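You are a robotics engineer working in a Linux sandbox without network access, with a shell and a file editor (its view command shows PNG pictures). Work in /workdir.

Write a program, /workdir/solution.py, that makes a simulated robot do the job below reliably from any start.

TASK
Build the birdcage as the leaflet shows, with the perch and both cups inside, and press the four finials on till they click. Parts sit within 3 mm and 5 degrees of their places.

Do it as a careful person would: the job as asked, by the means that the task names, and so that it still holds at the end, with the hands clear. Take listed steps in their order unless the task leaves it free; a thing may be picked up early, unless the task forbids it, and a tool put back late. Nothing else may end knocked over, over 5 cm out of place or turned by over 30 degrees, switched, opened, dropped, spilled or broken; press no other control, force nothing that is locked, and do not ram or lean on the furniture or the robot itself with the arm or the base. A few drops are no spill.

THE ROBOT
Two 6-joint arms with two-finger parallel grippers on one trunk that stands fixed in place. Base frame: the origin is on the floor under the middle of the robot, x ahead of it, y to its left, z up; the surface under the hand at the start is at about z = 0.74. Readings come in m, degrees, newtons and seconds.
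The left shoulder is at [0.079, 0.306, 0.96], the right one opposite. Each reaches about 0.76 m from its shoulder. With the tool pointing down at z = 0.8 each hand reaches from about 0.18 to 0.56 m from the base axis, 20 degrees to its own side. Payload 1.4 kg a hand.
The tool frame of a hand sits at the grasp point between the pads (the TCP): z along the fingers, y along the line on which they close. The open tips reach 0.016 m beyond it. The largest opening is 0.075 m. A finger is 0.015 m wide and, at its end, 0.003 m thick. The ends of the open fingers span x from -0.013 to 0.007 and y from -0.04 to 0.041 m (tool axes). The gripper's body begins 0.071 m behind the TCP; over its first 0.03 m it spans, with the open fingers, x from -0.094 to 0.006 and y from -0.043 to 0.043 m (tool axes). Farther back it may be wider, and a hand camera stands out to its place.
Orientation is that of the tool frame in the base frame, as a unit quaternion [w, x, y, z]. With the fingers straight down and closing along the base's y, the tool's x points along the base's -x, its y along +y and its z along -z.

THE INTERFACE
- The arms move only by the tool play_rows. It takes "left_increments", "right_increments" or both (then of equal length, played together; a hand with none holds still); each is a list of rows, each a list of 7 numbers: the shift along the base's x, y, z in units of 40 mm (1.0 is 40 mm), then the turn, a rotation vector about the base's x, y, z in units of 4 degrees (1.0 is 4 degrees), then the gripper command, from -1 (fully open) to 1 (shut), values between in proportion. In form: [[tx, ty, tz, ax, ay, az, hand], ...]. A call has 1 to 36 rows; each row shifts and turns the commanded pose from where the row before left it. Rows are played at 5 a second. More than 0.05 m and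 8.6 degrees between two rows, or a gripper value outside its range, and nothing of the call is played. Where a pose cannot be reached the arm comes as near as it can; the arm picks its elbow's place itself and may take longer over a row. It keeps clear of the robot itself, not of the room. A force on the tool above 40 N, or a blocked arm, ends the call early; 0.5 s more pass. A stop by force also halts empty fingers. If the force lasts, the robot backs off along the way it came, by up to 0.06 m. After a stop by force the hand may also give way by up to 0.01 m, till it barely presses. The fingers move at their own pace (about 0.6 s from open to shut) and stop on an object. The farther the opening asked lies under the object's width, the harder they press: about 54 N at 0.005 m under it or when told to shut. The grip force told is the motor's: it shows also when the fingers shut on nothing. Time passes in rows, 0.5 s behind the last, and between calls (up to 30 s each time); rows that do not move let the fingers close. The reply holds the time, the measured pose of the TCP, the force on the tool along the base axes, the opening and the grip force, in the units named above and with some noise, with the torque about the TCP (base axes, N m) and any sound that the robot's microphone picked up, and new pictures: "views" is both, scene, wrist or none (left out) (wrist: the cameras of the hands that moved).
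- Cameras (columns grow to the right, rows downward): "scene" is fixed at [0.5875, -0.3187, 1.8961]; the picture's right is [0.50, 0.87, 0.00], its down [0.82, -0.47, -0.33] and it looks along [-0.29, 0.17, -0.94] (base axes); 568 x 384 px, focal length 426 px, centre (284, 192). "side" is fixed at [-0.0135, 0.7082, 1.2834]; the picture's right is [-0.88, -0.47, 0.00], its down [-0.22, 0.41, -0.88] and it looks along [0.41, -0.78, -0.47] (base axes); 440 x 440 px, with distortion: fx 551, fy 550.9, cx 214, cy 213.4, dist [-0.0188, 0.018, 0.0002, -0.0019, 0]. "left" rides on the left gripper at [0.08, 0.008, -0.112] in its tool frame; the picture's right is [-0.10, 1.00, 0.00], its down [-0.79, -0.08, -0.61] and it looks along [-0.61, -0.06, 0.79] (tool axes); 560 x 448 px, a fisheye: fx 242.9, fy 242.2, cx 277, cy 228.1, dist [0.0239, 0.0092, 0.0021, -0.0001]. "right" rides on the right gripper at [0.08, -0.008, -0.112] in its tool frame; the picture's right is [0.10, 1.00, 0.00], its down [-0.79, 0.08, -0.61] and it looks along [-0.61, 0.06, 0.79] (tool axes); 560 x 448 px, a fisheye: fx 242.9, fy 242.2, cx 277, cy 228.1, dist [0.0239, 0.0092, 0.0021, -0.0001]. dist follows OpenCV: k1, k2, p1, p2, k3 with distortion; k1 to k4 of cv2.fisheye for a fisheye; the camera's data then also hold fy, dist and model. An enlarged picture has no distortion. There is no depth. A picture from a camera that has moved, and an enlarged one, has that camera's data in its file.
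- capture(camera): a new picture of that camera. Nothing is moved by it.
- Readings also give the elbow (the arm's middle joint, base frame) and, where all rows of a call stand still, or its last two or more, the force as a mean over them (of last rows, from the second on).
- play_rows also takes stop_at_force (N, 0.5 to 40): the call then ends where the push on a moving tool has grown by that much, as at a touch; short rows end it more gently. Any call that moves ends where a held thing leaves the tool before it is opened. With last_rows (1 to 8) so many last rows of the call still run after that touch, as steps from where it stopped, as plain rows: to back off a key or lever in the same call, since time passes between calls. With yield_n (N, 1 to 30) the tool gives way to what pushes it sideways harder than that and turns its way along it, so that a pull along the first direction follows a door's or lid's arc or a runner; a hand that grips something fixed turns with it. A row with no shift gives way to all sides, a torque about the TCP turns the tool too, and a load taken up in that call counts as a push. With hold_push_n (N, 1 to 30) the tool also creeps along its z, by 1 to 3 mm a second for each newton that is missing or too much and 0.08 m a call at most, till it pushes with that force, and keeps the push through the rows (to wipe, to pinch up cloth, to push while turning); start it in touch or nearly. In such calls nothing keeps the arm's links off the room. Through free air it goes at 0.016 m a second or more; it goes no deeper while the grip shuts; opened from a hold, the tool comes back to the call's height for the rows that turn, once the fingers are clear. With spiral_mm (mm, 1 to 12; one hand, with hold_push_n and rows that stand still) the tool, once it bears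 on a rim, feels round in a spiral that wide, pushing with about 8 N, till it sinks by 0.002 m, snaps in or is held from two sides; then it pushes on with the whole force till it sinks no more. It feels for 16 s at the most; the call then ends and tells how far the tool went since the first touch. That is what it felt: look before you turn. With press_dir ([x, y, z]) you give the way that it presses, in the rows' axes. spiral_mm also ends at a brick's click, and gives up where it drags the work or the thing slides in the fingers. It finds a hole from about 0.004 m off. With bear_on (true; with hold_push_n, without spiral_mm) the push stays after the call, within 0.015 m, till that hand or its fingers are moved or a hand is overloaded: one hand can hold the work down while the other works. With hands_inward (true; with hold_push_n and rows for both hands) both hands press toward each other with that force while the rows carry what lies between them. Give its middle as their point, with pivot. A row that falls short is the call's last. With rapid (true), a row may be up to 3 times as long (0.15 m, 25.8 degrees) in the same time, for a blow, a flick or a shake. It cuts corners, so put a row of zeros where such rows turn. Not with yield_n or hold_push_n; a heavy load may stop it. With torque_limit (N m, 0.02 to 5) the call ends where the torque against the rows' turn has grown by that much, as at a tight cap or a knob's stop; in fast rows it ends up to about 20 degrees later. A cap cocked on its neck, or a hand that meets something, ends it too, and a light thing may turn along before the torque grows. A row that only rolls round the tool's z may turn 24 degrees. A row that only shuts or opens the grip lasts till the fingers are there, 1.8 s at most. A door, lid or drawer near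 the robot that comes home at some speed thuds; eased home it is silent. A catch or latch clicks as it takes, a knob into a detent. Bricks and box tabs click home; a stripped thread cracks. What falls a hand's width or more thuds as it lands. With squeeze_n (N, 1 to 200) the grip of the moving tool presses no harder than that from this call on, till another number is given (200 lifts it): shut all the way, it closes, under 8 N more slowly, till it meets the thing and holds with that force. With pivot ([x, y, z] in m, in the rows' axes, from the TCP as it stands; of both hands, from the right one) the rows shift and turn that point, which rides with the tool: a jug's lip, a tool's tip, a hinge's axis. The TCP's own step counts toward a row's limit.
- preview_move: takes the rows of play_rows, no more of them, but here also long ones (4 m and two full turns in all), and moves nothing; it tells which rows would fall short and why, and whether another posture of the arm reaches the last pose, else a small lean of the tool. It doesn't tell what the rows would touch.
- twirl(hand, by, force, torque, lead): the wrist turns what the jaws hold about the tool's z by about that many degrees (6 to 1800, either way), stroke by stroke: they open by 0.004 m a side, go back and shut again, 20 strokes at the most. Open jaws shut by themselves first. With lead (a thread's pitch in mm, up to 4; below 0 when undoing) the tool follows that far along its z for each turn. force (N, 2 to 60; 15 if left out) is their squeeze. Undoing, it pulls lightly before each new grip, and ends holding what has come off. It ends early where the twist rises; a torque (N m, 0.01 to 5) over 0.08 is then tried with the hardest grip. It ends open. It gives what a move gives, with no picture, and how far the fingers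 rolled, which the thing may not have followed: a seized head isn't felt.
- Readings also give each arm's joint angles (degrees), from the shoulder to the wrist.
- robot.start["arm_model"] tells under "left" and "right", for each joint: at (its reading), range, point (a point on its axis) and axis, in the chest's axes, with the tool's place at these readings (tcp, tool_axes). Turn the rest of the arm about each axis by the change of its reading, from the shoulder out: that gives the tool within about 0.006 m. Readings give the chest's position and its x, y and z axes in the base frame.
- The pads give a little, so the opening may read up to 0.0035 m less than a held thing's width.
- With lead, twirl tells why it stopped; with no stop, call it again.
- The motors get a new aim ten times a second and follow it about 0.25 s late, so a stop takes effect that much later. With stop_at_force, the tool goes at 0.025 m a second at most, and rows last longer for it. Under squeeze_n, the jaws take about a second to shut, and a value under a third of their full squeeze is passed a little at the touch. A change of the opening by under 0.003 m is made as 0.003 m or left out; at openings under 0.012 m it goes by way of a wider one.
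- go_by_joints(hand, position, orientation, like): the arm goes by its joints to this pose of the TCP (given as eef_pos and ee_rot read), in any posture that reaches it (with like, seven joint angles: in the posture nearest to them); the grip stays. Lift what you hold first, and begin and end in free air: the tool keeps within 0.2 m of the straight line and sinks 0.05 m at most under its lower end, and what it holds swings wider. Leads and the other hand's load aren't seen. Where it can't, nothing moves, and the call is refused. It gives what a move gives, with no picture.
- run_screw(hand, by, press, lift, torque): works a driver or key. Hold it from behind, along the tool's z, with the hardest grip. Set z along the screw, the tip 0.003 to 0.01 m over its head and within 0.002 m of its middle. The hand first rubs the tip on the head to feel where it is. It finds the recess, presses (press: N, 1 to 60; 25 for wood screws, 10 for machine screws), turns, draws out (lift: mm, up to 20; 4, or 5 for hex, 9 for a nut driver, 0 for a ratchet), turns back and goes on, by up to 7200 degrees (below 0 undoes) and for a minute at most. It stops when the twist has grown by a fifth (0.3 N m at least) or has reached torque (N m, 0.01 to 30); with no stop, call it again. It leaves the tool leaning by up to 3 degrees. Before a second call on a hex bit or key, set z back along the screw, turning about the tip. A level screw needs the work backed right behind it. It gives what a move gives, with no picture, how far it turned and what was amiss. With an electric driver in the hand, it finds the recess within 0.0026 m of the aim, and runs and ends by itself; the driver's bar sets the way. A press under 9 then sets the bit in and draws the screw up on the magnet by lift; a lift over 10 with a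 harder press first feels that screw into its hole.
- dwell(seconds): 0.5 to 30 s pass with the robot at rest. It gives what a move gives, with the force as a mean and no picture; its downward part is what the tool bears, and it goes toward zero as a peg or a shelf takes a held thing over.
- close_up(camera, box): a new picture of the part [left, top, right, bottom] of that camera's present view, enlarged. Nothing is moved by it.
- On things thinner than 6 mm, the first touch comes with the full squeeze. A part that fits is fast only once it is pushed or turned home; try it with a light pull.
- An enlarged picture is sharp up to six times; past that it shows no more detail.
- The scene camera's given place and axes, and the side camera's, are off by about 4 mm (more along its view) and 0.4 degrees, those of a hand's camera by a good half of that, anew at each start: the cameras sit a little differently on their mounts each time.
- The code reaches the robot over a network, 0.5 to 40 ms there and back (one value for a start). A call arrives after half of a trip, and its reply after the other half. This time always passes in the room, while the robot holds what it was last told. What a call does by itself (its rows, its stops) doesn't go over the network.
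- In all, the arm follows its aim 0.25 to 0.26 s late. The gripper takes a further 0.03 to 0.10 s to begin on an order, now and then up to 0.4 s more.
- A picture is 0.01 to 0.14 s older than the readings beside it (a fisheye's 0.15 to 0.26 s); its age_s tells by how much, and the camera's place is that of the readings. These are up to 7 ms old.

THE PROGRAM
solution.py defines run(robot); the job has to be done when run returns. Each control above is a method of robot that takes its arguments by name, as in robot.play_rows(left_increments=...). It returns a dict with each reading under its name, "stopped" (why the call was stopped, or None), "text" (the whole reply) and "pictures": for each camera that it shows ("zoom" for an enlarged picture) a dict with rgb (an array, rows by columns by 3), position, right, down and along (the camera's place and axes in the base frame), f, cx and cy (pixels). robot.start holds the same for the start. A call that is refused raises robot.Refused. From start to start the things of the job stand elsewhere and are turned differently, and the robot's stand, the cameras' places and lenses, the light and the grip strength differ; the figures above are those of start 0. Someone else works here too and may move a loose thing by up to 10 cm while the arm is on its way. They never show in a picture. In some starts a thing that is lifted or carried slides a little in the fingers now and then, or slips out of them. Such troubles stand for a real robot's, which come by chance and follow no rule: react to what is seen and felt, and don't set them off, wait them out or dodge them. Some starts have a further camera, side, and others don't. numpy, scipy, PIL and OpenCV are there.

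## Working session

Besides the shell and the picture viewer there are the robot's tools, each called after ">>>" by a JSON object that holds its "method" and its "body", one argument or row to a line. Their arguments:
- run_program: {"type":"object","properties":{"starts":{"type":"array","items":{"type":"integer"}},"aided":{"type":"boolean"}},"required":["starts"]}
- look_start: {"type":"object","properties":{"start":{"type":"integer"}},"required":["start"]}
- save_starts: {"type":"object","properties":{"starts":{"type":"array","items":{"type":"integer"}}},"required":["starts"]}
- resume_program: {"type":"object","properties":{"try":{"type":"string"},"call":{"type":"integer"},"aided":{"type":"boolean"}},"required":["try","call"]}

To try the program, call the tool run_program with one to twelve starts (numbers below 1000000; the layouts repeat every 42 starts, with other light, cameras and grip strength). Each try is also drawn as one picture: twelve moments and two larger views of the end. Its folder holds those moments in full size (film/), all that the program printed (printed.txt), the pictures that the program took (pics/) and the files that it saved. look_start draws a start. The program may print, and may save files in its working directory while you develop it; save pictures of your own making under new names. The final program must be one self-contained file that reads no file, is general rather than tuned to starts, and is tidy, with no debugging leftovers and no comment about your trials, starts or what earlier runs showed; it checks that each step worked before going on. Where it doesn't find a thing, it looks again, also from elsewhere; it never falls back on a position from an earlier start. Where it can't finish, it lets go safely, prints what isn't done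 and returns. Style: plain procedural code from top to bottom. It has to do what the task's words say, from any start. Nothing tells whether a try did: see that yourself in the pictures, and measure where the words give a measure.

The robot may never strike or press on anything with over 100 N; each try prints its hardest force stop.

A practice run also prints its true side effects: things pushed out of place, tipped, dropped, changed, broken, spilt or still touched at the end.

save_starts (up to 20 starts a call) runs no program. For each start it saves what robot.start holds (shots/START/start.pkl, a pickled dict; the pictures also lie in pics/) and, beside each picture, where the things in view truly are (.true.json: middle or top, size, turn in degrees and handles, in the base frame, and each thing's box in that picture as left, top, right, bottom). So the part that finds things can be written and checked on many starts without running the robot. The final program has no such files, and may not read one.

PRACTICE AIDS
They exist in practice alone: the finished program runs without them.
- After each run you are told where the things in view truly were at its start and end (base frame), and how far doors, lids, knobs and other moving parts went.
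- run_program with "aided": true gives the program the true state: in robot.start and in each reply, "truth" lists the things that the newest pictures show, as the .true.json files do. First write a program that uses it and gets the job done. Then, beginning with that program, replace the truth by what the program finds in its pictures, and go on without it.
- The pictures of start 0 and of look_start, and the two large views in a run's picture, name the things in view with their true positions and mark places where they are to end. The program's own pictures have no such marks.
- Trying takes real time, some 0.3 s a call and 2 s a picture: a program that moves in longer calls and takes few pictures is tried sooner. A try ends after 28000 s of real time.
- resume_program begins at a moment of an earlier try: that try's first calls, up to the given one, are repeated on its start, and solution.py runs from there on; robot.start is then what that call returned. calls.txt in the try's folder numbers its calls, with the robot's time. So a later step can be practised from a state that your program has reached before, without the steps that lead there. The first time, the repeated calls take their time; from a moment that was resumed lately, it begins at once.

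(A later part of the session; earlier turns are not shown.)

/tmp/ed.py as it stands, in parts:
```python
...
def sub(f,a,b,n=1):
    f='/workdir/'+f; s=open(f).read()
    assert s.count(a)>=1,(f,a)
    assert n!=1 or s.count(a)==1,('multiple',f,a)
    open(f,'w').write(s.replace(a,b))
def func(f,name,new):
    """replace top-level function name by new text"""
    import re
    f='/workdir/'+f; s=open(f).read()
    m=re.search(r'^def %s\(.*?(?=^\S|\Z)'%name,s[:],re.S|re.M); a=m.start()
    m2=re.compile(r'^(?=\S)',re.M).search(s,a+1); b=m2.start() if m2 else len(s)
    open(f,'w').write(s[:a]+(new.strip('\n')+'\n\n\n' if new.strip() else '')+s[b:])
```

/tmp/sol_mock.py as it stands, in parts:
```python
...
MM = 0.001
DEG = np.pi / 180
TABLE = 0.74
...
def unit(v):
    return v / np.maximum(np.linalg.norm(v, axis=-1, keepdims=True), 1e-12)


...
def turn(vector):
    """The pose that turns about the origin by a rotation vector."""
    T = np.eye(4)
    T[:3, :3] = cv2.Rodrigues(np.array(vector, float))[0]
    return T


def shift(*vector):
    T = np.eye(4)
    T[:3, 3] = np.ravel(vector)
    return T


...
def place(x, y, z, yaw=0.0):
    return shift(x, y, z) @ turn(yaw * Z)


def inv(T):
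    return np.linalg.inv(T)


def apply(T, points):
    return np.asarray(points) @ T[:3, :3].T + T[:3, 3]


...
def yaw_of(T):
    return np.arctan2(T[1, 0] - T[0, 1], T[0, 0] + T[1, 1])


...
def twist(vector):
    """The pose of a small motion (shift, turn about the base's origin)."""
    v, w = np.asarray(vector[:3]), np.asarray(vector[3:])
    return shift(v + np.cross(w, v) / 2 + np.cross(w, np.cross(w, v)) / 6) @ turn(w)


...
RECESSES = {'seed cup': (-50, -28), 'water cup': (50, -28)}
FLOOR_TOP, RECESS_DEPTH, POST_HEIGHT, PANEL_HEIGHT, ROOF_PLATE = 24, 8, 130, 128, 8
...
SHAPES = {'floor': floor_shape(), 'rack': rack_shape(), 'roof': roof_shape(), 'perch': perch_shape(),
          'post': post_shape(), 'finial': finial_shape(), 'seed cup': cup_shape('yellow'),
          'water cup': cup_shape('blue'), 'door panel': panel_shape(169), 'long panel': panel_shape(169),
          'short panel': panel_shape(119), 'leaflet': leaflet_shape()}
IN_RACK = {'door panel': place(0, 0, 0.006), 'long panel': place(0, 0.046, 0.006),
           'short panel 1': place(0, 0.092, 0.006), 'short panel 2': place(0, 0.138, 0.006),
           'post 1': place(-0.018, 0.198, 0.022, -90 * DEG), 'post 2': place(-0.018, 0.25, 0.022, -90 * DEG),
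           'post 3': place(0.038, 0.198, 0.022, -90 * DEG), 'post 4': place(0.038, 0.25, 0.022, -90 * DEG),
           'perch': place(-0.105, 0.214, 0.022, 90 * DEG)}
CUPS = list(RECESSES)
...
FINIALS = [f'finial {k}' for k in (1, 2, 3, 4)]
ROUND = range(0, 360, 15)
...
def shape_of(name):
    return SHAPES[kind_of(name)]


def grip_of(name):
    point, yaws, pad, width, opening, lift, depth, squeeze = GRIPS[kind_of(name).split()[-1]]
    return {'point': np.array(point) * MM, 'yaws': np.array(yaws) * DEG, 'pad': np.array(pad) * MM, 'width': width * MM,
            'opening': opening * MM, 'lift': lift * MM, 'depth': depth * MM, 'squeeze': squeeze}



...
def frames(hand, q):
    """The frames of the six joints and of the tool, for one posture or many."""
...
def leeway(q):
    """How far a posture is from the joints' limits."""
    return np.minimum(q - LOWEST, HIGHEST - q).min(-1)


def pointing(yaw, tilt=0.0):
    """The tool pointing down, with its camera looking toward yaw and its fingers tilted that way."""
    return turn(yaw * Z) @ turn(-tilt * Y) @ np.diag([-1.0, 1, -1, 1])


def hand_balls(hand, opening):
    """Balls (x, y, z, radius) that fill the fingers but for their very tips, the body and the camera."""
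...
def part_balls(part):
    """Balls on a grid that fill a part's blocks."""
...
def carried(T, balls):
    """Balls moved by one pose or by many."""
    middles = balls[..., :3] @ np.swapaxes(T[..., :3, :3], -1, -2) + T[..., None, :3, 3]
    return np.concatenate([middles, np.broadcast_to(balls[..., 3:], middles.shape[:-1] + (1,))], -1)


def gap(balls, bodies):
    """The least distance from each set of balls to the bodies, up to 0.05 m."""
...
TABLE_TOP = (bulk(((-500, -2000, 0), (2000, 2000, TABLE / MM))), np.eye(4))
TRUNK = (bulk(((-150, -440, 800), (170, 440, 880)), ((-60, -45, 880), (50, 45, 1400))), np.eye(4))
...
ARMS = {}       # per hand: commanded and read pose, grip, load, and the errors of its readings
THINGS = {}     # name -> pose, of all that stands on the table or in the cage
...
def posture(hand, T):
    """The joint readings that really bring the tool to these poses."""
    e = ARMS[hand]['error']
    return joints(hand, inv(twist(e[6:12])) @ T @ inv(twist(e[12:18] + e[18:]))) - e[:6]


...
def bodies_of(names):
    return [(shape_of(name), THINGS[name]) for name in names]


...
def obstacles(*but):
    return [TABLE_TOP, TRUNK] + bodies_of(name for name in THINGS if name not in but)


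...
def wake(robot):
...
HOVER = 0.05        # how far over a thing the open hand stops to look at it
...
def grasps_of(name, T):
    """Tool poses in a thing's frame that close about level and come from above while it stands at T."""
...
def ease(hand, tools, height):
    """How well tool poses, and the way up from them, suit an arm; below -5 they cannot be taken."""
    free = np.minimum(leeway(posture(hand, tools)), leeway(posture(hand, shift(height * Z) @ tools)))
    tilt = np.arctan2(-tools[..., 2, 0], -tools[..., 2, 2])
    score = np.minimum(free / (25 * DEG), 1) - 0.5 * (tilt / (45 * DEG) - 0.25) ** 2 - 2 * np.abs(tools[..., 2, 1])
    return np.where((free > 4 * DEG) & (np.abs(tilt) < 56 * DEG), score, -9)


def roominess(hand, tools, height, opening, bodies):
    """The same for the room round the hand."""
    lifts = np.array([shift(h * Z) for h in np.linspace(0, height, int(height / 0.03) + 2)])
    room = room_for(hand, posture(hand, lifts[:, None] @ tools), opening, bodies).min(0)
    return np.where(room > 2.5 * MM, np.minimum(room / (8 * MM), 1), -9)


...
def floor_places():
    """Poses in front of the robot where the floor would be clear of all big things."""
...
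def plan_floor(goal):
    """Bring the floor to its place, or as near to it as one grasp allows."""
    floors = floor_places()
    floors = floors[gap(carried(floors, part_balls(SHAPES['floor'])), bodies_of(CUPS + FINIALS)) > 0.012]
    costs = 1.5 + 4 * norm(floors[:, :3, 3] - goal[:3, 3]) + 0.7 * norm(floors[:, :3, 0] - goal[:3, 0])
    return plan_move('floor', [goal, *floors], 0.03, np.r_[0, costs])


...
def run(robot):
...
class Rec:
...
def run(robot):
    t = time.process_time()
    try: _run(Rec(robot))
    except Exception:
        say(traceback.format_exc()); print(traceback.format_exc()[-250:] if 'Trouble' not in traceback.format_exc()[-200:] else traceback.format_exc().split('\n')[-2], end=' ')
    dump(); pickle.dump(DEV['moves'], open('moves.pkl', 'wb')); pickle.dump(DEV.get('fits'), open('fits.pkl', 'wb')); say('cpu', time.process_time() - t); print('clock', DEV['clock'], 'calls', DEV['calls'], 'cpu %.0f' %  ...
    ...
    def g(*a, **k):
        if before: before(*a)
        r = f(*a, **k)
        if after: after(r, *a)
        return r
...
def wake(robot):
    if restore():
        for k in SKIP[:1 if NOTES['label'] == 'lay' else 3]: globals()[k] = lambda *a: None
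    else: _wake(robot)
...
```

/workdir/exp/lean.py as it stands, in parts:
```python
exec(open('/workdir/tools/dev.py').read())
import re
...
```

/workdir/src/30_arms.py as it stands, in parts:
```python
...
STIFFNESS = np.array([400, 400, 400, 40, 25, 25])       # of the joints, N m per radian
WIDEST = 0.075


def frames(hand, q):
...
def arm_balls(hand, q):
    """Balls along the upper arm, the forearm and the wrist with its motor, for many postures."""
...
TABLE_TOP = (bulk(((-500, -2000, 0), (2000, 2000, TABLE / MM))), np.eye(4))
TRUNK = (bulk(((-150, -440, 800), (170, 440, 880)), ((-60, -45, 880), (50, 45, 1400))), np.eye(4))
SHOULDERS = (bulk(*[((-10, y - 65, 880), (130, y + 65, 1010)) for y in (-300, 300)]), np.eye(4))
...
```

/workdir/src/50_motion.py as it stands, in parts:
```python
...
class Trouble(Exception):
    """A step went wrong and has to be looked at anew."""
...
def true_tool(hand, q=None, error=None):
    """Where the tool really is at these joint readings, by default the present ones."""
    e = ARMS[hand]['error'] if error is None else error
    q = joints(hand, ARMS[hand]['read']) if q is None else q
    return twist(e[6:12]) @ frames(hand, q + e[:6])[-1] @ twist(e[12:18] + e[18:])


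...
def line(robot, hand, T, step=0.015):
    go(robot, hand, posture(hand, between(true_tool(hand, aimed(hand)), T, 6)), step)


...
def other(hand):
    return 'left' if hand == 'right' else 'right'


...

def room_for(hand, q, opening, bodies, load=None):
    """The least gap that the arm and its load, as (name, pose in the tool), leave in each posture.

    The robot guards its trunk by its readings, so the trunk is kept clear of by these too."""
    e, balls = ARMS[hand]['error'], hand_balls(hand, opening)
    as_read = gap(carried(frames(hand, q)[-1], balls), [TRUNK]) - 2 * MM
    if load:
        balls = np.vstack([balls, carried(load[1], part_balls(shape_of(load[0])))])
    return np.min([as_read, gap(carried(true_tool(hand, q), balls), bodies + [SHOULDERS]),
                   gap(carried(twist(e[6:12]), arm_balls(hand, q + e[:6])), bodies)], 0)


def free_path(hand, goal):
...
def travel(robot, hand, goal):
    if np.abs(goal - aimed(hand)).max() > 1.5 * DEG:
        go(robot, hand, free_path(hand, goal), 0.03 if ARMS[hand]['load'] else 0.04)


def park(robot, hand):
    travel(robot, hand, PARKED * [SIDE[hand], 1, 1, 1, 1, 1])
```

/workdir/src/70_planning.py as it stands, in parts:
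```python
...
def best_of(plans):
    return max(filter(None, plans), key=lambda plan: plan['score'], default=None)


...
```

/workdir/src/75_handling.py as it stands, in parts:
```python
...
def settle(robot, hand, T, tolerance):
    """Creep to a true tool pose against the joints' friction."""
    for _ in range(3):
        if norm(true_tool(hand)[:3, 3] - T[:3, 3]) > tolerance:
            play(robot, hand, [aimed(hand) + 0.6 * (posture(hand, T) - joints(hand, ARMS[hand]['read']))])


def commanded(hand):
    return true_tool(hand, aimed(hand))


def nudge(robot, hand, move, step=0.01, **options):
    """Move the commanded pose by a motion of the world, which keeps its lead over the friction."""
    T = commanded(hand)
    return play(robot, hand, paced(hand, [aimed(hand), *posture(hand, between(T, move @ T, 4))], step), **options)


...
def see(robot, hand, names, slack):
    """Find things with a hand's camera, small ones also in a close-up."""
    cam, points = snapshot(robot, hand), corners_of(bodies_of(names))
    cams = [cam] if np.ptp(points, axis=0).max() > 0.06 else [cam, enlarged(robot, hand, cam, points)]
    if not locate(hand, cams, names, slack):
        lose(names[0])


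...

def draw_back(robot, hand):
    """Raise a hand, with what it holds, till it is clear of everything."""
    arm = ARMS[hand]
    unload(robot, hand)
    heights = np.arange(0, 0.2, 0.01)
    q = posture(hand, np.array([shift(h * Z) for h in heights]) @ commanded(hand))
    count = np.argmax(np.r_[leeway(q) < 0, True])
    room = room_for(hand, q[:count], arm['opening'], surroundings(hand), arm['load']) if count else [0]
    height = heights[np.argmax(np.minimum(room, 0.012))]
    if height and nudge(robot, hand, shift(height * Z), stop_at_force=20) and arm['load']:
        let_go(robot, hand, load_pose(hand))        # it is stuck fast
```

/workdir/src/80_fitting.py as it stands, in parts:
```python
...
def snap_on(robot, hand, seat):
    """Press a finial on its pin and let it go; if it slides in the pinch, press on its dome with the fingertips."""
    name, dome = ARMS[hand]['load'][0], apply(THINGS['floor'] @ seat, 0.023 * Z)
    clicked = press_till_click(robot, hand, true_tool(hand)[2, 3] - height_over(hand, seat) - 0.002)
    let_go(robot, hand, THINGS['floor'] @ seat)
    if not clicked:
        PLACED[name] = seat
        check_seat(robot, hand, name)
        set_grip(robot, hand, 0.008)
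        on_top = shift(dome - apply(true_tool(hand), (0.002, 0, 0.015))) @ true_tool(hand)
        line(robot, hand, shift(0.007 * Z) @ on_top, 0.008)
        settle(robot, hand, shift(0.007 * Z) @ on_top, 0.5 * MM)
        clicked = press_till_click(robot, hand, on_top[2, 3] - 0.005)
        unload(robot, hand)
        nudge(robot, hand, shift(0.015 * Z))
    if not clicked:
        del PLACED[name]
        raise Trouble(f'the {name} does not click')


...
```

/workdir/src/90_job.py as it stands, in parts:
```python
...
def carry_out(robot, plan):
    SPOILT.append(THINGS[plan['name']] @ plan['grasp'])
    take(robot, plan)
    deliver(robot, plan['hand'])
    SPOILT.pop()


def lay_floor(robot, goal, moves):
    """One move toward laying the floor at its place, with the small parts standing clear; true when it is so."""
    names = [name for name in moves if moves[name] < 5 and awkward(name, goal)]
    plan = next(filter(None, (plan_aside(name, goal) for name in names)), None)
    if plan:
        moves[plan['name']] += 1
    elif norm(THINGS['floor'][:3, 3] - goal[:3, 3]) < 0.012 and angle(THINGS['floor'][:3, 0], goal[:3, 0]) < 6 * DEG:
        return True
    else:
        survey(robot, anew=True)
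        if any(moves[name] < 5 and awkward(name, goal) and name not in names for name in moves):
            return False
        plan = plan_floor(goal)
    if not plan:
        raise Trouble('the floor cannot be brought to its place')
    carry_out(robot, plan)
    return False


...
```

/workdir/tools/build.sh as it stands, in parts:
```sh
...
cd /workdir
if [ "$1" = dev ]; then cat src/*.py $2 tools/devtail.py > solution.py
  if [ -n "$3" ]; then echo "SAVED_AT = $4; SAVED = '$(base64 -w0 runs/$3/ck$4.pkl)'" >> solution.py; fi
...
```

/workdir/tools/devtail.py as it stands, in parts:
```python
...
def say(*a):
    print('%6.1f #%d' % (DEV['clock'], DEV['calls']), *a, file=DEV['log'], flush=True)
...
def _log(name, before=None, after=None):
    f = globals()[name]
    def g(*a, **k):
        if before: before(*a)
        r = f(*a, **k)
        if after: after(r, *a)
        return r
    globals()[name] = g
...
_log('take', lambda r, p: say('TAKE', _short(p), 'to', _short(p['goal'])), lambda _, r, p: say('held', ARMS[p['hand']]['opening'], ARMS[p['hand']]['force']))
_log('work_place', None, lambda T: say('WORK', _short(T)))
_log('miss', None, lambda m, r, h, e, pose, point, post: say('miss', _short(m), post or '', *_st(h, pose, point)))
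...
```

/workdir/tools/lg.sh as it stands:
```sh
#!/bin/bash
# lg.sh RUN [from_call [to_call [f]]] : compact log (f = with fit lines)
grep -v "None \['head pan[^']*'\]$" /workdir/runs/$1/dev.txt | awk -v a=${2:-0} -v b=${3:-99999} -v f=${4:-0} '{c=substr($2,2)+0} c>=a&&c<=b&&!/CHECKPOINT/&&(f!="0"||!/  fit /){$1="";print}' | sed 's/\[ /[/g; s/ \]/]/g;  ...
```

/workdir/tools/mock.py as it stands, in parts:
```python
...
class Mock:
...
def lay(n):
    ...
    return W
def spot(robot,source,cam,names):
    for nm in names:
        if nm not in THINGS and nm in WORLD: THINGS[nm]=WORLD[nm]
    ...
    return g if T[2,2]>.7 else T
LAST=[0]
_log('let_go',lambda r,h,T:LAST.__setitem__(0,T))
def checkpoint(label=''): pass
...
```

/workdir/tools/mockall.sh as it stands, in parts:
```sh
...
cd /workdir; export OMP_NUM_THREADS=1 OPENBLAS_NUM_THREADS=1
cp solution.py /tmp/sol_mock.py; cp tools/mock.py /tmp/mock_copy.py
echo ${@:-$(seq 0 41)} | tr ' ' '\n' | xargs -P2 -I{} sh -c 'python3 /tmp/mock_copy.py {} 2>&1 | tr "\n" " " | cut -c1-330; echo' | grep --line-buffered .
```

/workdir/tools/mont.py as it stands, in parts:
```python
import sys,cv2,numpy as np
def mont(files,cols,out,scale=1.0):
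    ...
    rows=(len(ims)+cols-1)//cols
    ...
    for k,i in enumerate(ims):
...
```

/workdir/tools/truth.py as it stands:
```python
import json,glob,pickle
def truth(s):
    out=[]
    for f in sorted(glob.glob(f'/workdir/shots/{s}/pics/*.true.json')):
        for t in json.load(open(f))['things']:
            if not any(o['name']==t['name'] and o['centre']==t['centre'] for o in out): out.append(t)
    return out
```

```bash
cd /workdir && cat > /tmp/a.py <<'E'
exec(open('/workdir/tools/dev.py').read())
src=open('tools/mock.py').read(); exec(src[src.index('def lay'):src.index('def spot')])
class R: pass
s=2; name='floor'
r=R(); r.start=pickle.load(open(f'shots/{s}/start.pkl','rb')); wake(r); THINGS.update(lay(s))
for n,p in zip(FINIALS,[(.36,-.16),(.44,-.2),(.52,-.28),(.28,.32)]): THINGS[n]=place(*p,TABLE)
floors=floor_places(); print(len(floors)); floors = floors[gap(carried(floors, part_balls(SHAPES['floor'])), bodies_of(CUPS + FINIALS)) > 0.012]; print(len(floors))
h='left'; g=grasps_of(name,THINGS[name]); e0=ease(h,THINGS[name]@g,HOVER); g=g[e0>-5]
print((inv(THINGS[name])[:3,:3]@(THINGS[name]@g)[0][:3,:3]).round(2))
e=ease(h,floors[:,None]@g,.03); print((e>-5).any(1).sum())
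ok=floors[(e>-5).any(1)]; print(sorted(set(np.round([yaw_of(T)/DEG for T in ok]))))
print(plan_floor(place(.3,.1,TABLE,-90*DEG)))
print(roominess(h,THINGS[name]@g,HOVER,.075,obstacles(name)))
E
python3 /tmp/a.py
```

```text
1364
186
[[-0.   -1.    0.  ]
 [-0.97  0.    0.26]
 [-0.26  0.   -0.97]]
133
[np.float64(-165.0), np.float64(-150.0), np.float64(-135.0), np.float64(-120.0), np.float64(-105.0), np.float64(-90.0), np.float64(-75.0), np.float64(-60.0), np.float64(-45.0), np.float64(-30.0), np.float64(120.0), np.float64(135.0), np.float64(150.0), np.float64(165.0), np.float64(180.0)]
{'score': np.float64(1.9400434339470758), 'name': 'floor', 'hand': 'left', 'grasp': array([[-0.    , -1.    ,  0.    , -0.    ],
       [-0.9397,  0.    ,  0.342 , -0.0308],
       [-0.342 ,  0.    , -0.9397,  0.0312],
       [ 0.    ,  0.    ,  0.    ,  1.    ]]), 'goal': array([[-0.2588,  0.9659,  0.    ,  0.36  ],
       [-0.9659, -0.2588,  0.    ,  0.04  ],
       [ 0.    ,  0.    ,  1.    ,  0.74  ],
       [ 0.    ,  0.    ,  0.    ,  1.    ]])}
[ 1.      1.      1.      1.      1.      1.      1.      0.3668 -9.    ]
```

```bash
cd /workdir && cat > /tmp/a.py <<'E'
import sys
sys.argv=['x']
src=open('/workdir/tools/mock.py').read(); exec(src)
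_pf=plan_floor
def plan_floor(goal):
    p=_pf(goal)
    if p is None:
        for n,T in THINGS.items():
            if n not in IN_RACK: print(n,T[:3,3],T[2,2])
        floors=floor_places(); print(len(floors)); floors = floors[gap(carried(floors, part_balls(SHAPES['floor'])), bodies_of(CUPS + FINIALS)) > 0.012]; print(len(floors))
        name='floor';h='left'; g=grasps_of(name,THINGS[name]); e0=ease(h,THINGS[name]@g,HOVER); print(e0); g=g[e0>-5]
        print(roominess(h,THINGS[name]@g,HOVER,.075,obstacles(name)), ARMS[h]['error'])
        os._exit(0)
    return p
WORLD=lay(2); run(Mock(2))
E
python3 -u /tmp/a.py
```

```text
floor [0.533 0.015 0.74 ] 1.0
leaflet [0.695 0.031 0.74 ] 1.0
rack [0.505 0.171 0.74 ] 1.0
roof [ 0.376 -0.412  0.74 ] 1.0
seed cup [ 0.567 -0.174  0.74 ] 1.0
water cup [ 0.295 -0.091  0.74 ] 0.9999999999999999
finial 1 [ 0.3627 -0.1615  0.74  ] 1.0
finial 2 [ 0.44   -0.1969  0.74  ] 1.0
finial 3 [ 0.52   -0.2769  0.74  ] 1.0
finial 4 [0.28   0.3169 0.74  ] 1.0
1364
186
[-9.     -9.     -9.     -9.     -9.     -9.     -9.     -9.     -9.     -9.     -9.     -9.     -9.     -9.      0.4528  0.9811  0.9533  0.9132  0.8607  0.7959  0.7188  0.6292  0.5274 -9.     -9.     -9.     -9.
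 -9.     -9.     -9.     -9.     -9.     -9.     -9.     -9.     -9.     -9.     -9.     -9.     -9.     -9.     -9.     -9.     -9.     -9.     -9.    ]
[-9. -9. -9. -9. -9. -9. -9. -9. -9.] [ 0.  0.  0.  0.  0.  0.  0.  0.  0.  0.  0.  0.  0.  0.  0.  0.  0.  0.  0.  0.  0.  0. -0.  0.]
```

```bash
cd /workdir && cat > /tmp/a.py <<'E'
exec(open('/workdir/tools/dev.py').read())
src=open('tools/mock.py').read(); exec(src[src.index('def lay'):src.index('def spot')])
class R: pass
s,name=36,'water cup'
r=R(); r.start=pickle.load(open(f'shots/{s}/start.pkl','rb')); wake(r); THINGS.update(lay(s)); del THINGS['floor']
P=THINGS[name][:3,3]
for h in ARMS:
  for roll in (0,15,-15):
    out=[]
    for yaw in range(-180,180,15):
      for tilt in range(-70,60,5):
        T=shift(P+.02*Z)@pointing(yaw*DEG,tilt*DEG)@turn(roll*DEG*X)@shift(-grip_of(name)['pad'])
        q=posture(h,np.array([shift(z*Z)@T for z in (0,.025,.05)]))
        if leeway(q).min()<4*DEG: continue
        b=carried(frames(h,q)[-1],hand_balls(h,.056)); g=gap(b[:,:,None],[TRUNK]); z,k=np.unravel_index(g.argmin(),g.shape)
        out.append((round(g.min()/MM,1),round(gap(b,[TABLE_TOP]).min()/MM,1),yaw,tilt,round(leeway(q).min()/DEG),int(z),(hand_balls(h,.056)[k]/MM).round().tolist()))
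    print(h,roll); [print('  ',o) for o in sorted(out,key=lambda o:-min(o[:2]))[:4]]
E
python3 /tmp/a.py | sed 's/np.float64//g'
```

```text
left 0
   ((7.1), (13.4), 0, -35, 8, 2, [4.0, 30.0, 6.0, 2.0])
   ((5.2), (14.0), 0, -30, 13, 0, [78.0, 8.0, -118.0, 23.0])
   ((3.2), (14.6), 0, -25, 18, 0, [78.0, 8.0, -118.0, 23.0])
   ((0.9), (15.3), 0, -20, 22, 0, [78.0, 8.0, -118.0, 23.0])
left 15
   ((4.1), (7.1), -15, -35, 15, 2, [4.0, -30.0, 6.0, 2.0])
   ((3.1), (7.3), -15, -30, 21, 0, [78.0, 8.0, -118.0, 23.0])
   ((2.6), (7.1), 0, -35, 34, 2, [4.0, 30.0, 6.0, 2.0])
   ((-0.8), (7.3), 0, -30, 38, 0, [78.0, 8.0, -118.0, 23.0])
left -15
   ((-1.1), (8.0), 15, -20, 5, 0, [78.0, 8.0, -118.0, 23.0])
   ((-2.1), (-1.0), 30, -40, 13, 2, [4.0, 30.0, 6.0, 2.0])
   ((-2.9), (7.1), 30, -35, 14, 2, [4.0, 30.0, 6.0, 2.0])
   ((-3.6), (7.3), 30, -30, 15, 2, [4.0, 30.0, 6.0, 2.0])
right 0
   ((7.4), (9.0), 0, -40, 23, 2, [4.0, 30.0, 6.0, 2.0])
   ((7.1), (13.4), 0, -35, 27, 2, [4.0, 30.0, 6.0, 2.0])
   ((5.2), (14.0), 0, -30, 31, 0, [78.0, -8.0, -118.0, 23.0])
   ((3.2), (14.6), 0, -25, 35, 0, [78.0, -8.0, -118.0, 23.0])
right 15
   ((4.1), (7.1), -15, -35, 21, 2, [4.0, -30.0, 6.0, 2.0])
   ((3.2), (7.3), -15, -30, 24, 2, [4.0, -30.0, 6.0, 2.0])
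   ((2.9), (7.3), 0, -30, 20, 2, [4.0, 30.0, 6.0, 2.0])
   ((2.6), (7.1), 0, -35, 17, 2, [4.0, 30.0, 6.0, 2.0])
right -15
   ((4.1), (7.1), 15, -35, 29, 2, [4.0, 30.0, 6.0, 2.0])
   ((3.1), (7.3), 15, -30, 34, 0, [78.0, -8.0, -118.0, 23.0])
   ((2.6), (7.1), 0, -35, 38, 2, [4.0, -30.0, 6.0, 2.0])
   ((-0.8), (7.3), 0, -30, 43, 0, [78.0, -8.0, -118.0, 23.0])
```

```bash
cd /workdir && cat > /tmp/e.py <<'E'
exec(open('/workdir/tools/ed.py').read())
func('src/50_motion.py','room_for','''def room_for(hand, q, opening, bodies, load=None):
    """The least gap that the arm and its load, as (name, pose in the tool), leave in each posture.

    The robot guards its trunk by its readings, so postures that read as near to it count as tight."""
    e, balls = ARMS[hand]['error'], hand_balls(hand, opening)
    as_read = gap(carried(frames(hand, q)[-1], balls), [TRUNK])
    if load:
        balls = np.vstack([balls, carried(load[1], part_balls(shape_of(load[0])))])
    return np.min([np.maximum(as_read, as_read / 4 + 4 * MM),
                   gap(carried(true_tool(hand, q), balls), bodies + [SHOULDERS]),
                   gap(carried(twist(e[6:12]), arm_balls(hand, q + e[:6])), bodies)], 0)
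''')
sub('src/30_arms.py',"((-150, -440, 800), (170, 440, 880))","((-150, -440, 807), (169, 440, 877))")
open('/workdir/src/70_planning.py','a').write('''def plan_pull(goal):
    """Where the floor cannot be gripped: how to draw it nearer by a recess, along a line through its middle."""
    floor, bodies, plans = THINGS['floor'], obstacles('floor'), []
    turns = np.array([pointing(yaw * DEG, tilt * DEG) for yaw in ROUND for tilt in (0, 10, 20, 30, 40)])
    for (x, y), length, hand in itertools.product(RECESSES.values(), (-0.1, -0.06, 0.06, 0.1), ARMS):
        way = floor[:3, :3] @ unit(np.array([x, y, 0.0])) * length
        if gap(carried(shift(way) @ floor, part_balls(SHAPES['floor'])), bodies[1:]) < 0.01:
            continue
        tools = shift(apply(floor, (x * MM, y * MM, (FLOOR_TOP - 6) * MM))) @ turns @ shift(-FINGERTIP)
        score = np.min([ease(hand, T, HOVER) + roominess(hand, T, HOVER, 0, bodies)
                        for T in (tools, shift(way) @ tools)], 0)
        if score.max() > -4:
            plans.append({'score': score.max() + 30 * way @ unit(goal[:3, 3] - floor[:3, 3]), 'hand': hand,
                          'hook': inv(floor) @ tools[score.argmax()], 'way': way})
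    return best_of(plans)


''')
sub('src/30_arms.py',"WIDEST = 0.075\n","WIDEST = 0.075\nFINGERTIP = np.array([0.002, 0, 0.015])                 # in the tool's frame\n")
sub('src/80_fitting.py',"apply(true_tool(hand), (0.002, 0, 0.015))","apply(true_tool(hand), FINGERTIP)")
sub('src/75_handling.py','def draw_back(robot, hand):','''def pull_floor(robot, plan):
    """Hook the fingertips into a recess and slide the floor over the table; it then has to be found anew."""
    hand = plan['hand']
    park(robot, other(hand))
    ARMS[hand]['grip'] = 1 - 2 * 0.004 / WIDEST
    travel(robot, hand, posture(hand, shift(0.03 * Z) @ THINGS['floor'] @ plan['hook']))
    see(robot, hand, ['floor'], 2.5)
    line(robot, hand, THINGS['floor'] @ plan['hook'], 0.008)
    settle(robot, hand, THINGS['floor'] @ plan['hook'], MM)
    del THINGS['floor']
    nudge(robot, hand, shift(plan['way']), 0.006, stop_at_force=25)
    nudge(robot, hand, shift(-0.008 * unit(plan['way'])))
    nudge(robot, hand, shift(HOVER * Z))
    line(robot, hand, shift(0.03 * Z) @ commanded(hand))


def draw_back(robot, hand):''')
sub('src/90_job.py',"""        plan = plan_floor(goal)
    if not plan:
        raise Trouble('the floor cannot be brought to its place')
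    carry_out(robot, plan)
""","""        plan = plan_floor(goal) or plan_pull(goal)
    if not plan:
        raise Trouble('the floor cannot be brought to its place')
    (pull_floor if 'hook' in plan else carry_out)(robot, plan)
""")
sub('tools/mock.py',"LAST=[0]","""LAST=[0]
_log('pull_floor',lambda r,p:WORLD.__setitem__('floor',shift(p['way']*.85)@THINGS['floor']))""")
sub('tools/devtail.py',"_log('work_place'","_log('pull_floor', lambda r, p: say('PULL', p['hand'], p['way'], (posture(p['hand'], THINGS['floor'] @ p['hook']) / DEG).round()))\n_log('work_place'")
E
python3 /tmp/e.py; tail -30 src/70_planning.py | head -16; tools/build.sh dev ""; (python3 tools/mock.py 36 > /tmp/m36.txt 2>&1) & cd /workdir; python3 tools/mock.py -v 2 2>&1 | grep  "PULL\|TROUBLE\|floor\|takes\|Error" | cut -c1-170 | head -22; wait; cut -c1-200 /tmp/m36.txt
```

```text
    leans = np.array([0, 10, 20] if lies(name) else [0]) * DEG
    rests = np.array([shift(lying(name)[2, 3] * np.sin(lean) * Z) @ turn(lean * Y) for lean in leans])
    plan = plan_move(name, np.vstack(spots[:, None] @ rests), 0.03, np.ravel(cost[:, None] + 2 * leans))
    if not lies(name) or plan and plan['score'] > 1.5:
        return plan
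    grasps, laid = grasps_of(name, lying(name)), spots @ lying(name)
    grasps = grasps[(rests[-1] @ grasps)[:, 2, 2] < -0.55]
    handy = np.max([np.minimum(ease(hand, laid[:, None] @ grasps, HOVER),
                               ease(hand, (spots @ rests[-1])[:, None] @ grasps, 0.03)).max(-1) for hand in ARMS], 0)
    cost += 2 * (1 - np.maximum(handy, -1)) + (norm(spots[:, :3, 3] - THINGS[name][:3, 3]) < 0.05)
    return best_of([plan, plan_move(name, laid, 0.03, cost)])


def plan_pull(goal):
    """Where the floor cannot be gripped: how to draw it nearer by a recess, along a line through its middle."""
    floor, bodies, plans = THINGS['floor'], obstacles('floor'), []
2092 solution.py
start 2: floor [0.533 0.015 0.74 ] -158.0
PULL left [-0.0992  0.0126  0.    ] [-35.  54.  74.  36.  11. -33.]
TAKE floor left 3.52 [-36.  61.  61.  58.   0.  32.]>[-38.  29. 120.  31.   0. -38.] to [300. 100. 740.]/-90
LETGO floor [-0.  0. -6.] [-0. -0. -0.] [0 0 0]
takes 22 [300. 100. 740.]/-90
start 36: clock 740.199999999997 calls 657 cpu 62
takes 22 [320.  20. 740.]/180
```

>>> {"method": "run_program", "body": {
  "starts": [2,36,20,3]
}}

```text
start 2: the program ran to its end; ended at 1007 s after 757 calls; force stops 0; side effects: none; picture: runs/019_start2/film.png
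truly, at the start (base frame, m): cage floor middle [0.533, 0.015, 0.752], turned -158.0 degrees; grooved post middle [0.487, 0.421, 0.829], turned -90.0 degrees; grooved post middle [0.543, 0.421, 0.829], turned -90.0 degrees; grooved post middle [0.487, 0.369, 0.829], turned -90.0 degrees; grooved post middle [0.543, 0.369, 0.829], turned -90.0 degrees; perch middle [0.4, 0.385, 0.787], turned -90.0 degrees; seed cup middle [0.567, -0.174, 0.756], turned -155.0 degrees; water cup middle [0.295, -0.091, 0.756], turned -116.0 degrees; short panel middle [0.505, 0.309, 0.81], turned 0.0 degrees; short panel middle [0.505, 0.263, 0.81], turned 0.0 degrees; long plain panel middle [0.505, 0.217, 0.81], turned 0.0 degrees; door panel middle [0.505, 0.171, 0.81], turned 0.0 degrees; cage roof middle [0.376, -0.412, 0.78], turned 72.0 degrees; finial middle [0.37, -0.117, 0.749], turned -55.0 degrees; finial middle [0.444, -0.261, 0.749], turned -94.0 degrees; finial middle [0.505, -0.24, 0.749], turned -146.0 degrees
truly, at the end (base frame, m): cage floor middle [0.299, 0.101, 0.752], turned -90.0 degrees; grooved post middle [0.364, 0.01, 0.831], turned 90.0 degrees; grooved post middle [0.365, 0.191, 0.831], turned 180.0 degrees; grooved post middle [0.234, 0.011, 0.831], turned 0.0 degrees; grooved post middle [0.235, 0.191, 0.831], turned -90.0 degrees; perch middle [0.317, 0.101, 0.789], turned 90.0 degrees; seed cup middle [0.271, 0.151, 0.772], turned -81.0 degrees; water cup middle [0.271, 0.05, 0.772], turned 139.0 degrees; short panel middle [0.299, 0.011, 0.828], turned -1.0 degrees; short panel middle [0.3, 0.191, 0.828], turned 0.0 degrees; long plain panel middle [0.364, 0.101, 0.828], turned -90.0 degrees; door panel middle [0.234, 0.102, 0.828], turned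 -90.0 degrees; cage roof middle [0.299, 0.101, 0.935], turned 90.0 degrees; finial middle [0.364, 0.01, 0.915], turned 180.0 degrees; finial middle [0.234, 0.011, 0.915], turned -44.0 degrees; finial middle [0.234, 0.192, 0.915], turned 178.0 degrees
clock 1007.4 calls 757 cpu 200

start 36: the program ran to its end; ended at 945 s after 665 calls; force stops 0; side effects: none; picture: runs/019_start36/film.png
truly, at the start (base frame, m): cage floor middle [0.321, 0.023, 0.752], turned 81.0 degrees; grooved post middle [0.387, 0.421, 0.829], turned -90.0 degrees; grooved post middle [0.443, 0.421, 0.829], turned -90.0 degrees; grooved post middle [0.387, 0.369, 0.829], turned -90.0 degrees; grooved post middle [0.443, 0.369, 0.829], turned -90.0 degrees; perch middle [0.3, 0.385, 0.787], turned -90.0 degrees; seed cup middle [0.531, -0.037, 0.756], turned 31.0 degrees; water cup middle [0.184, -0.099, 0.756], turned -143.0 degrees; short panel middle [0.405, 0.309, 0.81], turned 0.0 degrees; short panel middle [0.405, 0.263, 0.81], turned 0.0 degrees; long plain panel middle [0.405, 0.217, 0.81], turned 0.0 degrees; door panel middle [0.405, 0.171, 0.81], turned 0.0 degrees; cage roof middle [0.378, -0.423, 0.78], turned -150.0 degrees; finial middle [0.451, -0.057, 0.749], turned 37.0 degrees; finial middle [0.426, -0.153, 0.749], turned -93.0 degrees; finial middle [0.496, -0.174, 0.749], turned -92.0 degrees
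truly, at the end (base frame, m): cage floor middle [0.319, 0.029, 0.752], turned 1.0 degrees; grooved post middle [0.41, -0.035, 0.831], turned 89.0 degrees; grooved post middle [0.229, 0.093, 0.831], turned -90.0 degrees; grooved post middle [0.23, -0.037, 0.831], turned 0.0 degrees; grooved post middle [0.409, 0.095, 0.831], turned -180.0 degrees; perch middle [0.319, 0.047, 0.789], turned -179.0 degrees; seed cup middle [0.269, 0.0, 0.772], turned 122.0 degrees; water cup middle [0.369, 0.001, 0.772], turned 157.0 degrees; short panel middle [0.23, 0.029, 0.828], turned -89.0 degrees; short panel middle [0.41, 0.03, 0.828], turned -90.0 degrees; long plain panel middle [0.32, 0.094, 0.828], turned 0.0 degrees; door panel middle [0.32, -0.036, 0.828], turned 0.0 degrees; cage roof middle [0.32, 0.029, 0.935], turned -180.0 degrees; finial middle [0.24, 0.268, 0.752], turned -101.0 degrees; finial middle [0.37, -0.067, 0.749], turned 10.0 degrees; finial middle [0.48, -0.169, 0.752], turned -91.0 degrees
Given up: out of reach: finial 1, finial 2, finial 3, finial 4. Not fitted: finial 1, finial 2, finial 3, finial 4
clock 943.7 calls 665 cpu 241

start 20: the program ran to its end; ended at 1091 s after 817 calls; force stops 0; side effects: none; picture: runs/019_start20/film.png
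truly, at the start (base frame, m): cage floor middle [0.528, 0.013, 0.752], turned -177.0 degrees; grooved post middle [0.487, 0.421, 0.829], turned -90.0 degrees; grooved post middle [0.543, 0.421, 0.829], turned -90.0 degrees; grooved post middle [0.487, 0.369, 0.829], turned -90.0 degrees; grooved post middle [0.543, 0.369, 0.829], turned -90.0 degrees; perch middle [0.4, 0.385, 0.787], turned -90.0 degrees; seed cup middle [0.588, -0.133, 0.756], turned -20.0 degrees; water cup middle [0.513, -0.145, 0.756], turned -31.0 degrees; short panel middle [0.505, 0.309, 0.81], turned 0.0 degrees; short panel middle [0.505, 0.263, 0.81], turned 0.0 degrees; long plain panel middle [0.505, 0.217, 0.81], turned 0.0 degrees; door panel middle [0.505, 0.171, 0.81], turned 0.0 degrees; cage roof middle [0.432, -0.372, 0.78], turned 148.0 degrees; finial middle [0.294, 0.022, 0.749], turned 48.0 degrees; finial middle [0.388, -0.161, 0.749], turned 125.0 degrees; finial middle [0.262, -0.087, 0.749], turned 140.0 degrees
truly, at the end (base frame, m): cage floor middle [0.316, 0.02, 0.752], turned 0.0 degrees; grooved post middle [0.407, -0.045, 0.831], turned 90.0 degrees; grooved post middle [0.226, 0.085, 0.831], turned -90.0 degrees; grooved post middle [0.226, -0.045, 0.831], turned 0.0 degrees; grooved post middle [0.406, 0.085, 0.831], turned -180.0 degrees; perch middle [0.316, 0.038, 0.789], turned 180.0 degrees; seed cup middle [0.266, -0.008, 0.772], turned 40.0 degrees; water cup middle [0.366, -0.008, 0.772], turned -46.0 degrees; short panel middle [0.406, 0.02, 0.828], turned -90.0 degrees; short panel middle [0.227, 0.02, 0.828], turned -90.0 degrees; long plain panel middle [0.316, 0.085, 0.828], turned 0.0 degrees; door panel middle [0.317, -0.045, 0.828],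 turned 0.0 degrees; cage roof middle [0.316, 0.02, 0.935], turned -180.0 degrees; finial middle [0.226, 0.085, 0.915], turned -164.0 degrees; finial middle [0.407, -0.045, 0.915], turned 117.0 degrees; finial middle [0.226, -0.045, 0.915], turned -164.0 degrees
clock 1091.0 calls 817 cpu 253

start 3: the program ran to its end; ended at 1081 s after 842 calls; force stops 0; side effects: none; picture: runs/019_start3/film.png
truly, at the start (base frame, m): cage floor middle [0.442, -0.138, 0.752], turned -4.0 degrees; grooved post middle [0.487, 0.271, 0.829], turned -90.0 degrees; grooved post middle [0.543, 0.271, 0.829], turned -90.0 degrees; grooved post middle [0.487, 0.219, 0.829], turned -90.0 degrees; grooved post middle [0.543, 0.219, 0.829], turned -90.0 degrees; perch middle [0.4, 0.235, 0.787], turned -90.0 degrees; seed cup middle [0.267, -0.178, 0.756], turned 152.0 degrees; water cup middle [0.622, -0.092, 0.756], turned -94.0 degrees; short panel middle [0.505, 0.159, 0.81], turned 0.0 degrees; short panel middle [0.505, 0.113, 0.81], turned 0.0 degrees; long plain panel middle [0.505, 0.067, 0.81], turned 0.0 degrees; door panel middle [0.505, 0.021, 0.81], turned 0.0 degrees; cage roof middle [0.469, -0.605, 0.78], turned 37.0 degrees; finial middle [0.638, -0.173, 0.749], turned -7.0 degrees; finial middle [0.457, -0.363, 0.749], turned -3.0 degrees; finial middle [0.387, -0.323, 0.749], turned 136.0 degrees
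truly, at the end (base frame, m): cage floor middle [0.332, -0.094, 0.752], turned 0.0 degrees; grooved post middle [0.422, -0.158, 0.831], turned 90.0 degrees; grooved post middle [0.241, -0.029, 0.831], turned -90.0 degrees; grooved post middle [0.242, -0.16, 0.831], turned 0.0 degrees; grooved post middle [0.421, -0.028, 0.831], turned -180.0 degrees; perch middle [0.331, -0.076, 0.789], turned 1.0 degrees; seed cup middle [0.281, -0.122, 0.772], turned 152.0 degrees; water cup middle [0.382, -0.121, 0.772], turned -124.0 degrees; short panel middle [0.422, -0.092, 0.828], turned -90.0 degrees; short panel middle [0.242, -0.095, 0.828], turned -90.0 degrees; long plain panel middle [0.332, -0.028, 0.828], turned 0.0 degrees; door panel middle [0.333, -0.159, 0.828], turned 0.0 degrees; cage roof middle [0.332, -0.093, 0.934], turned -180.0 degrees; finial middle [0.422, -0.158, 0.915], turned -177.0 degrees; finial middle [0.242, -0.16, 0.915], turned -30.0 degrees; finial middle [0.241, -0.029, 0.915], turned -145.0 degrees
clock 1081.2 calls 842 cpu 248
```

```bash
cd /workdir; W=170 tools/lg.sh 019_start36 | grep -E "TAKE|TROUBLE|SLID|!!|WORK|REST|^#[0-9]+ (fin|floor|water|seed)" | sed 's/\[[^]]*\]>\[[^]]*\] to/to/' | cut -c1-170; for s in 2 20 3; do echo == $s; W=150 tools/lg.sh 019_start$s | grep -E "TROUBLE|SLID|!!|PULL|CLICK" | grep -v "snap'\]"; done
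```

```text
#13 floor [.3229 .0327 .74] 80.5
#13 water cup [.1855 -.0889 .74] .4
#13 finial 1 [.4286 -.1306 .749] -92.6
#13 finial 2 [.3137 -.2163 .749] 58.8
#13 finial 3 [.4979 -.1519 .749] -92.3
#13 finial 4 [.4425 -.0554 .749] 39.0
#13 seed cup [.533 -.0278 .74] -.1
#28 WORK [320 40 740]/0
#28 TAKE finial 1 right 2.60 to [400 -160 742]/120
#32 REST finial 1 ('[-3 -2.1 0] [-0 -0 .3]', 'lies')
#42 SLID finial 1 [.3 .2 -9.1] [-1.5 -1.1 -0]
#50 REST finial 1 ('[-1 -.7 -1.6] [8.7 5 0]', 'stands')
#50 TAKE finial 2 right 2.66 to [360 -240 743]/-60
#53 REST finial 2 ('[-4 -2.6 0] [-0 -0 1.2]', 'lies')
#73 REST finial 2 ('[1.6 -1.9 -3.1] [-17.4 -9.9 -.6]', 'stands')
#73 TAKE finial 3 right 2.75 to [480 -160 742]/90
#76 REST finial 3 ('[-1.3 -2 0] [0 -0 -.1]', 'lies')
#95 REST finial 3 ('[0 -1.3 -1.6] [10 -0 -0]', 'stands')
#95 TAKE finial 4 right 3.25 to [320 -169 749]/90
#98 REST finial 4 ('[-1.1 .4 0] [-0 -0 -2]', 'lies')
#118 REST finial 4 ('[-2.5 -.2 0] [0 0 .3]', 'lies')
#118 TAKE finial 4 left 2.45 to [240 280 743]/90
#122 REST finial 4 ('[4.3 -5.8 0] [-0 0 -.6]', 'lies')
#132 SLID finial 4 [-.8 -.7 -8.3] [-2.8 .2 .1]
#140 REST finial 4 ('[.4 -1.7 -3.1] [20 0 .1]', 'stands')
#150 TAKE floor left 4.00 to [320 40 740]/0
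#162 SLID floor [-0 -6.8 -8.7] [-14.1 0 .2]
#169 TAKE seed cup right 3.96 to [270 9 756]/90
#193 TAKE water cup right 2.95 to [370 9 756]/-60
#221 TAKE perch left 4.00 to [320 56 764]/0
#247 TAKE post 1 left 3.61 to [230 -28 764]/0
#273 TAKE post 2 left 3.91 to [411 -27 764]/90
#296 TAKE post 3 left 3.96 to [411 102 764]/-180
#329 TROUBLE the post 3 does not sit right
#330 TAKE post 3 left 3.95 to [411 102 764]/-180
#355 TAKE post 4 left 3.94 to [230 101 764]/-90
#382 TAKE long panel left 3.67 to [320 101 764]/0
#434 TAKE short panel 1 left 3.16 to [410 37 764]/-90
#464 SLID short panel 1 [1.9 .4 -2.3] [-.3 -.3 .3]
#485 SLID short panel 1 [-2.7 2.7 2.7] [1.2 .8 -.7]
#489 TAKE short panel 2 left 3.72 to [230 37 764]/-90
#541 TAKE door panel left 3.25 to [321 -29 764]/0
#593 TAKE roof right 3.91 to [321 36 894]/0
#605 SLID roof [-.9 -3.8 -1.6] [-.5 .6 -.2]
#645 TAKE finial 1 right 4.00 to [231 -28 902]/150
#649 REST finial 1 ('[2.3 1.1 0] [0 0 -.2]', 'stands')
#659 !! play_rows stopped in row 7 (right hand): the held thing left the tool; the commanded pose is now the measured one ['heard: thud', 'stopped in row 7 (right hand):
#659 TROUBLE the finial 1 slipped out of the fingers
#665 TROUBLE out of reach: finial 1, finial 2, finial 3, finial 4
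#665 TROUBLE out of reach: finial 1, finial 2, finial 3, finial 4
#665 TROUBLE out of reach: finial 1, finial 2, finial 3, finial 4
#665 TROUBLE out of reach: finial 1, finial 2, finial 3, finial 4
#665 TROUBLE out of reach: finial 1, finial 2, finial 3, finial 4
#665 TROUBLE out of reach: finial 1, finial 2, finial 3, finial 4
#665 TROUBLE out of reach: finial 1, finial 2, finial 3, finial 4
== 2
#126 PULL left [-.0993 .0117 0] [-34 54 73 37 9 -31]
#525 SLID door panel [.1 -6.6 -.2] [-3.3 -.1 0]
#530 SLID door panel [.3 3 .9] [.1 -0 -.1]
#567 SLID door panel [-1.3 -0 -16.9] [.1 -.7 -0]
#584 SLID roof [.9 -2.5 -1.9] [-.2 -.2 -.4]
#654 CLICK True over lowest 1.5
#686 CLICK True over lowest -1.0
#716 CLICK True over lowest -.2
#752 CLICK True over lowest 1.2
== 20
#163 !! play_rows stopped in row 10 (left hand): the held thing left the tool; the commanded pose is now the measured one ['stopped in row 10 (left h
#163 TROUBLE the floor slipped out of the fingers
#337 SLID post 3 [-.1 -2.1 -5] [.3 0 .2]
#396 SLID long panel [1.5 .2 3.1] [.1 -.3 -0]
#472 SLID short panel 1 [.7 2.1 -2.2] [.4 -.3 .8]
#521 SLID short panel 2 [5.8 1.9 -3.6] [.4 -2.1 1]
#547 SLID short panel 2 [-3.1 .6 1.6] [-.2 .9 -.8]
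#573 SLID short panel 2 [-1.2 3.7 2.3] [1.2 .3 .3]
#590 SLID door panel [-3.8 -.7 2.4] [-.7 -.2 -.5]
#644 SLID roof [-1.6 -2.7 .4] [-.2 .3 .8]
#645 SLID roof [-2 -2.7 -1] [-.6 -.5 .1]
#718 CLICK True over lowest 1.2
#738 SLID finial 2 [2.3 -4.8 -3.3] [1.1 .9 -.1]
#750 CLICK True over lowest -2.1
#781 CLICK True over lowest .4
#812 CLICK True over lowest 1.0
== 3
#441 SLID long panel [2.2 -.3 3.8] [-.1 0 -0]
#493 SLID short panel 1 [.5 -2.1 2.7] [-.1 -.3 -.2]
#604 SLID short panel 2 [-1.7 3.6 3.2] [1.3 1 .5]
#746 CLICK True over lowest 2.3
#776 CLICK True over lowest 1.3
#807 CLICK True over lowest .3
#837 CLICK True over lowest .3
```

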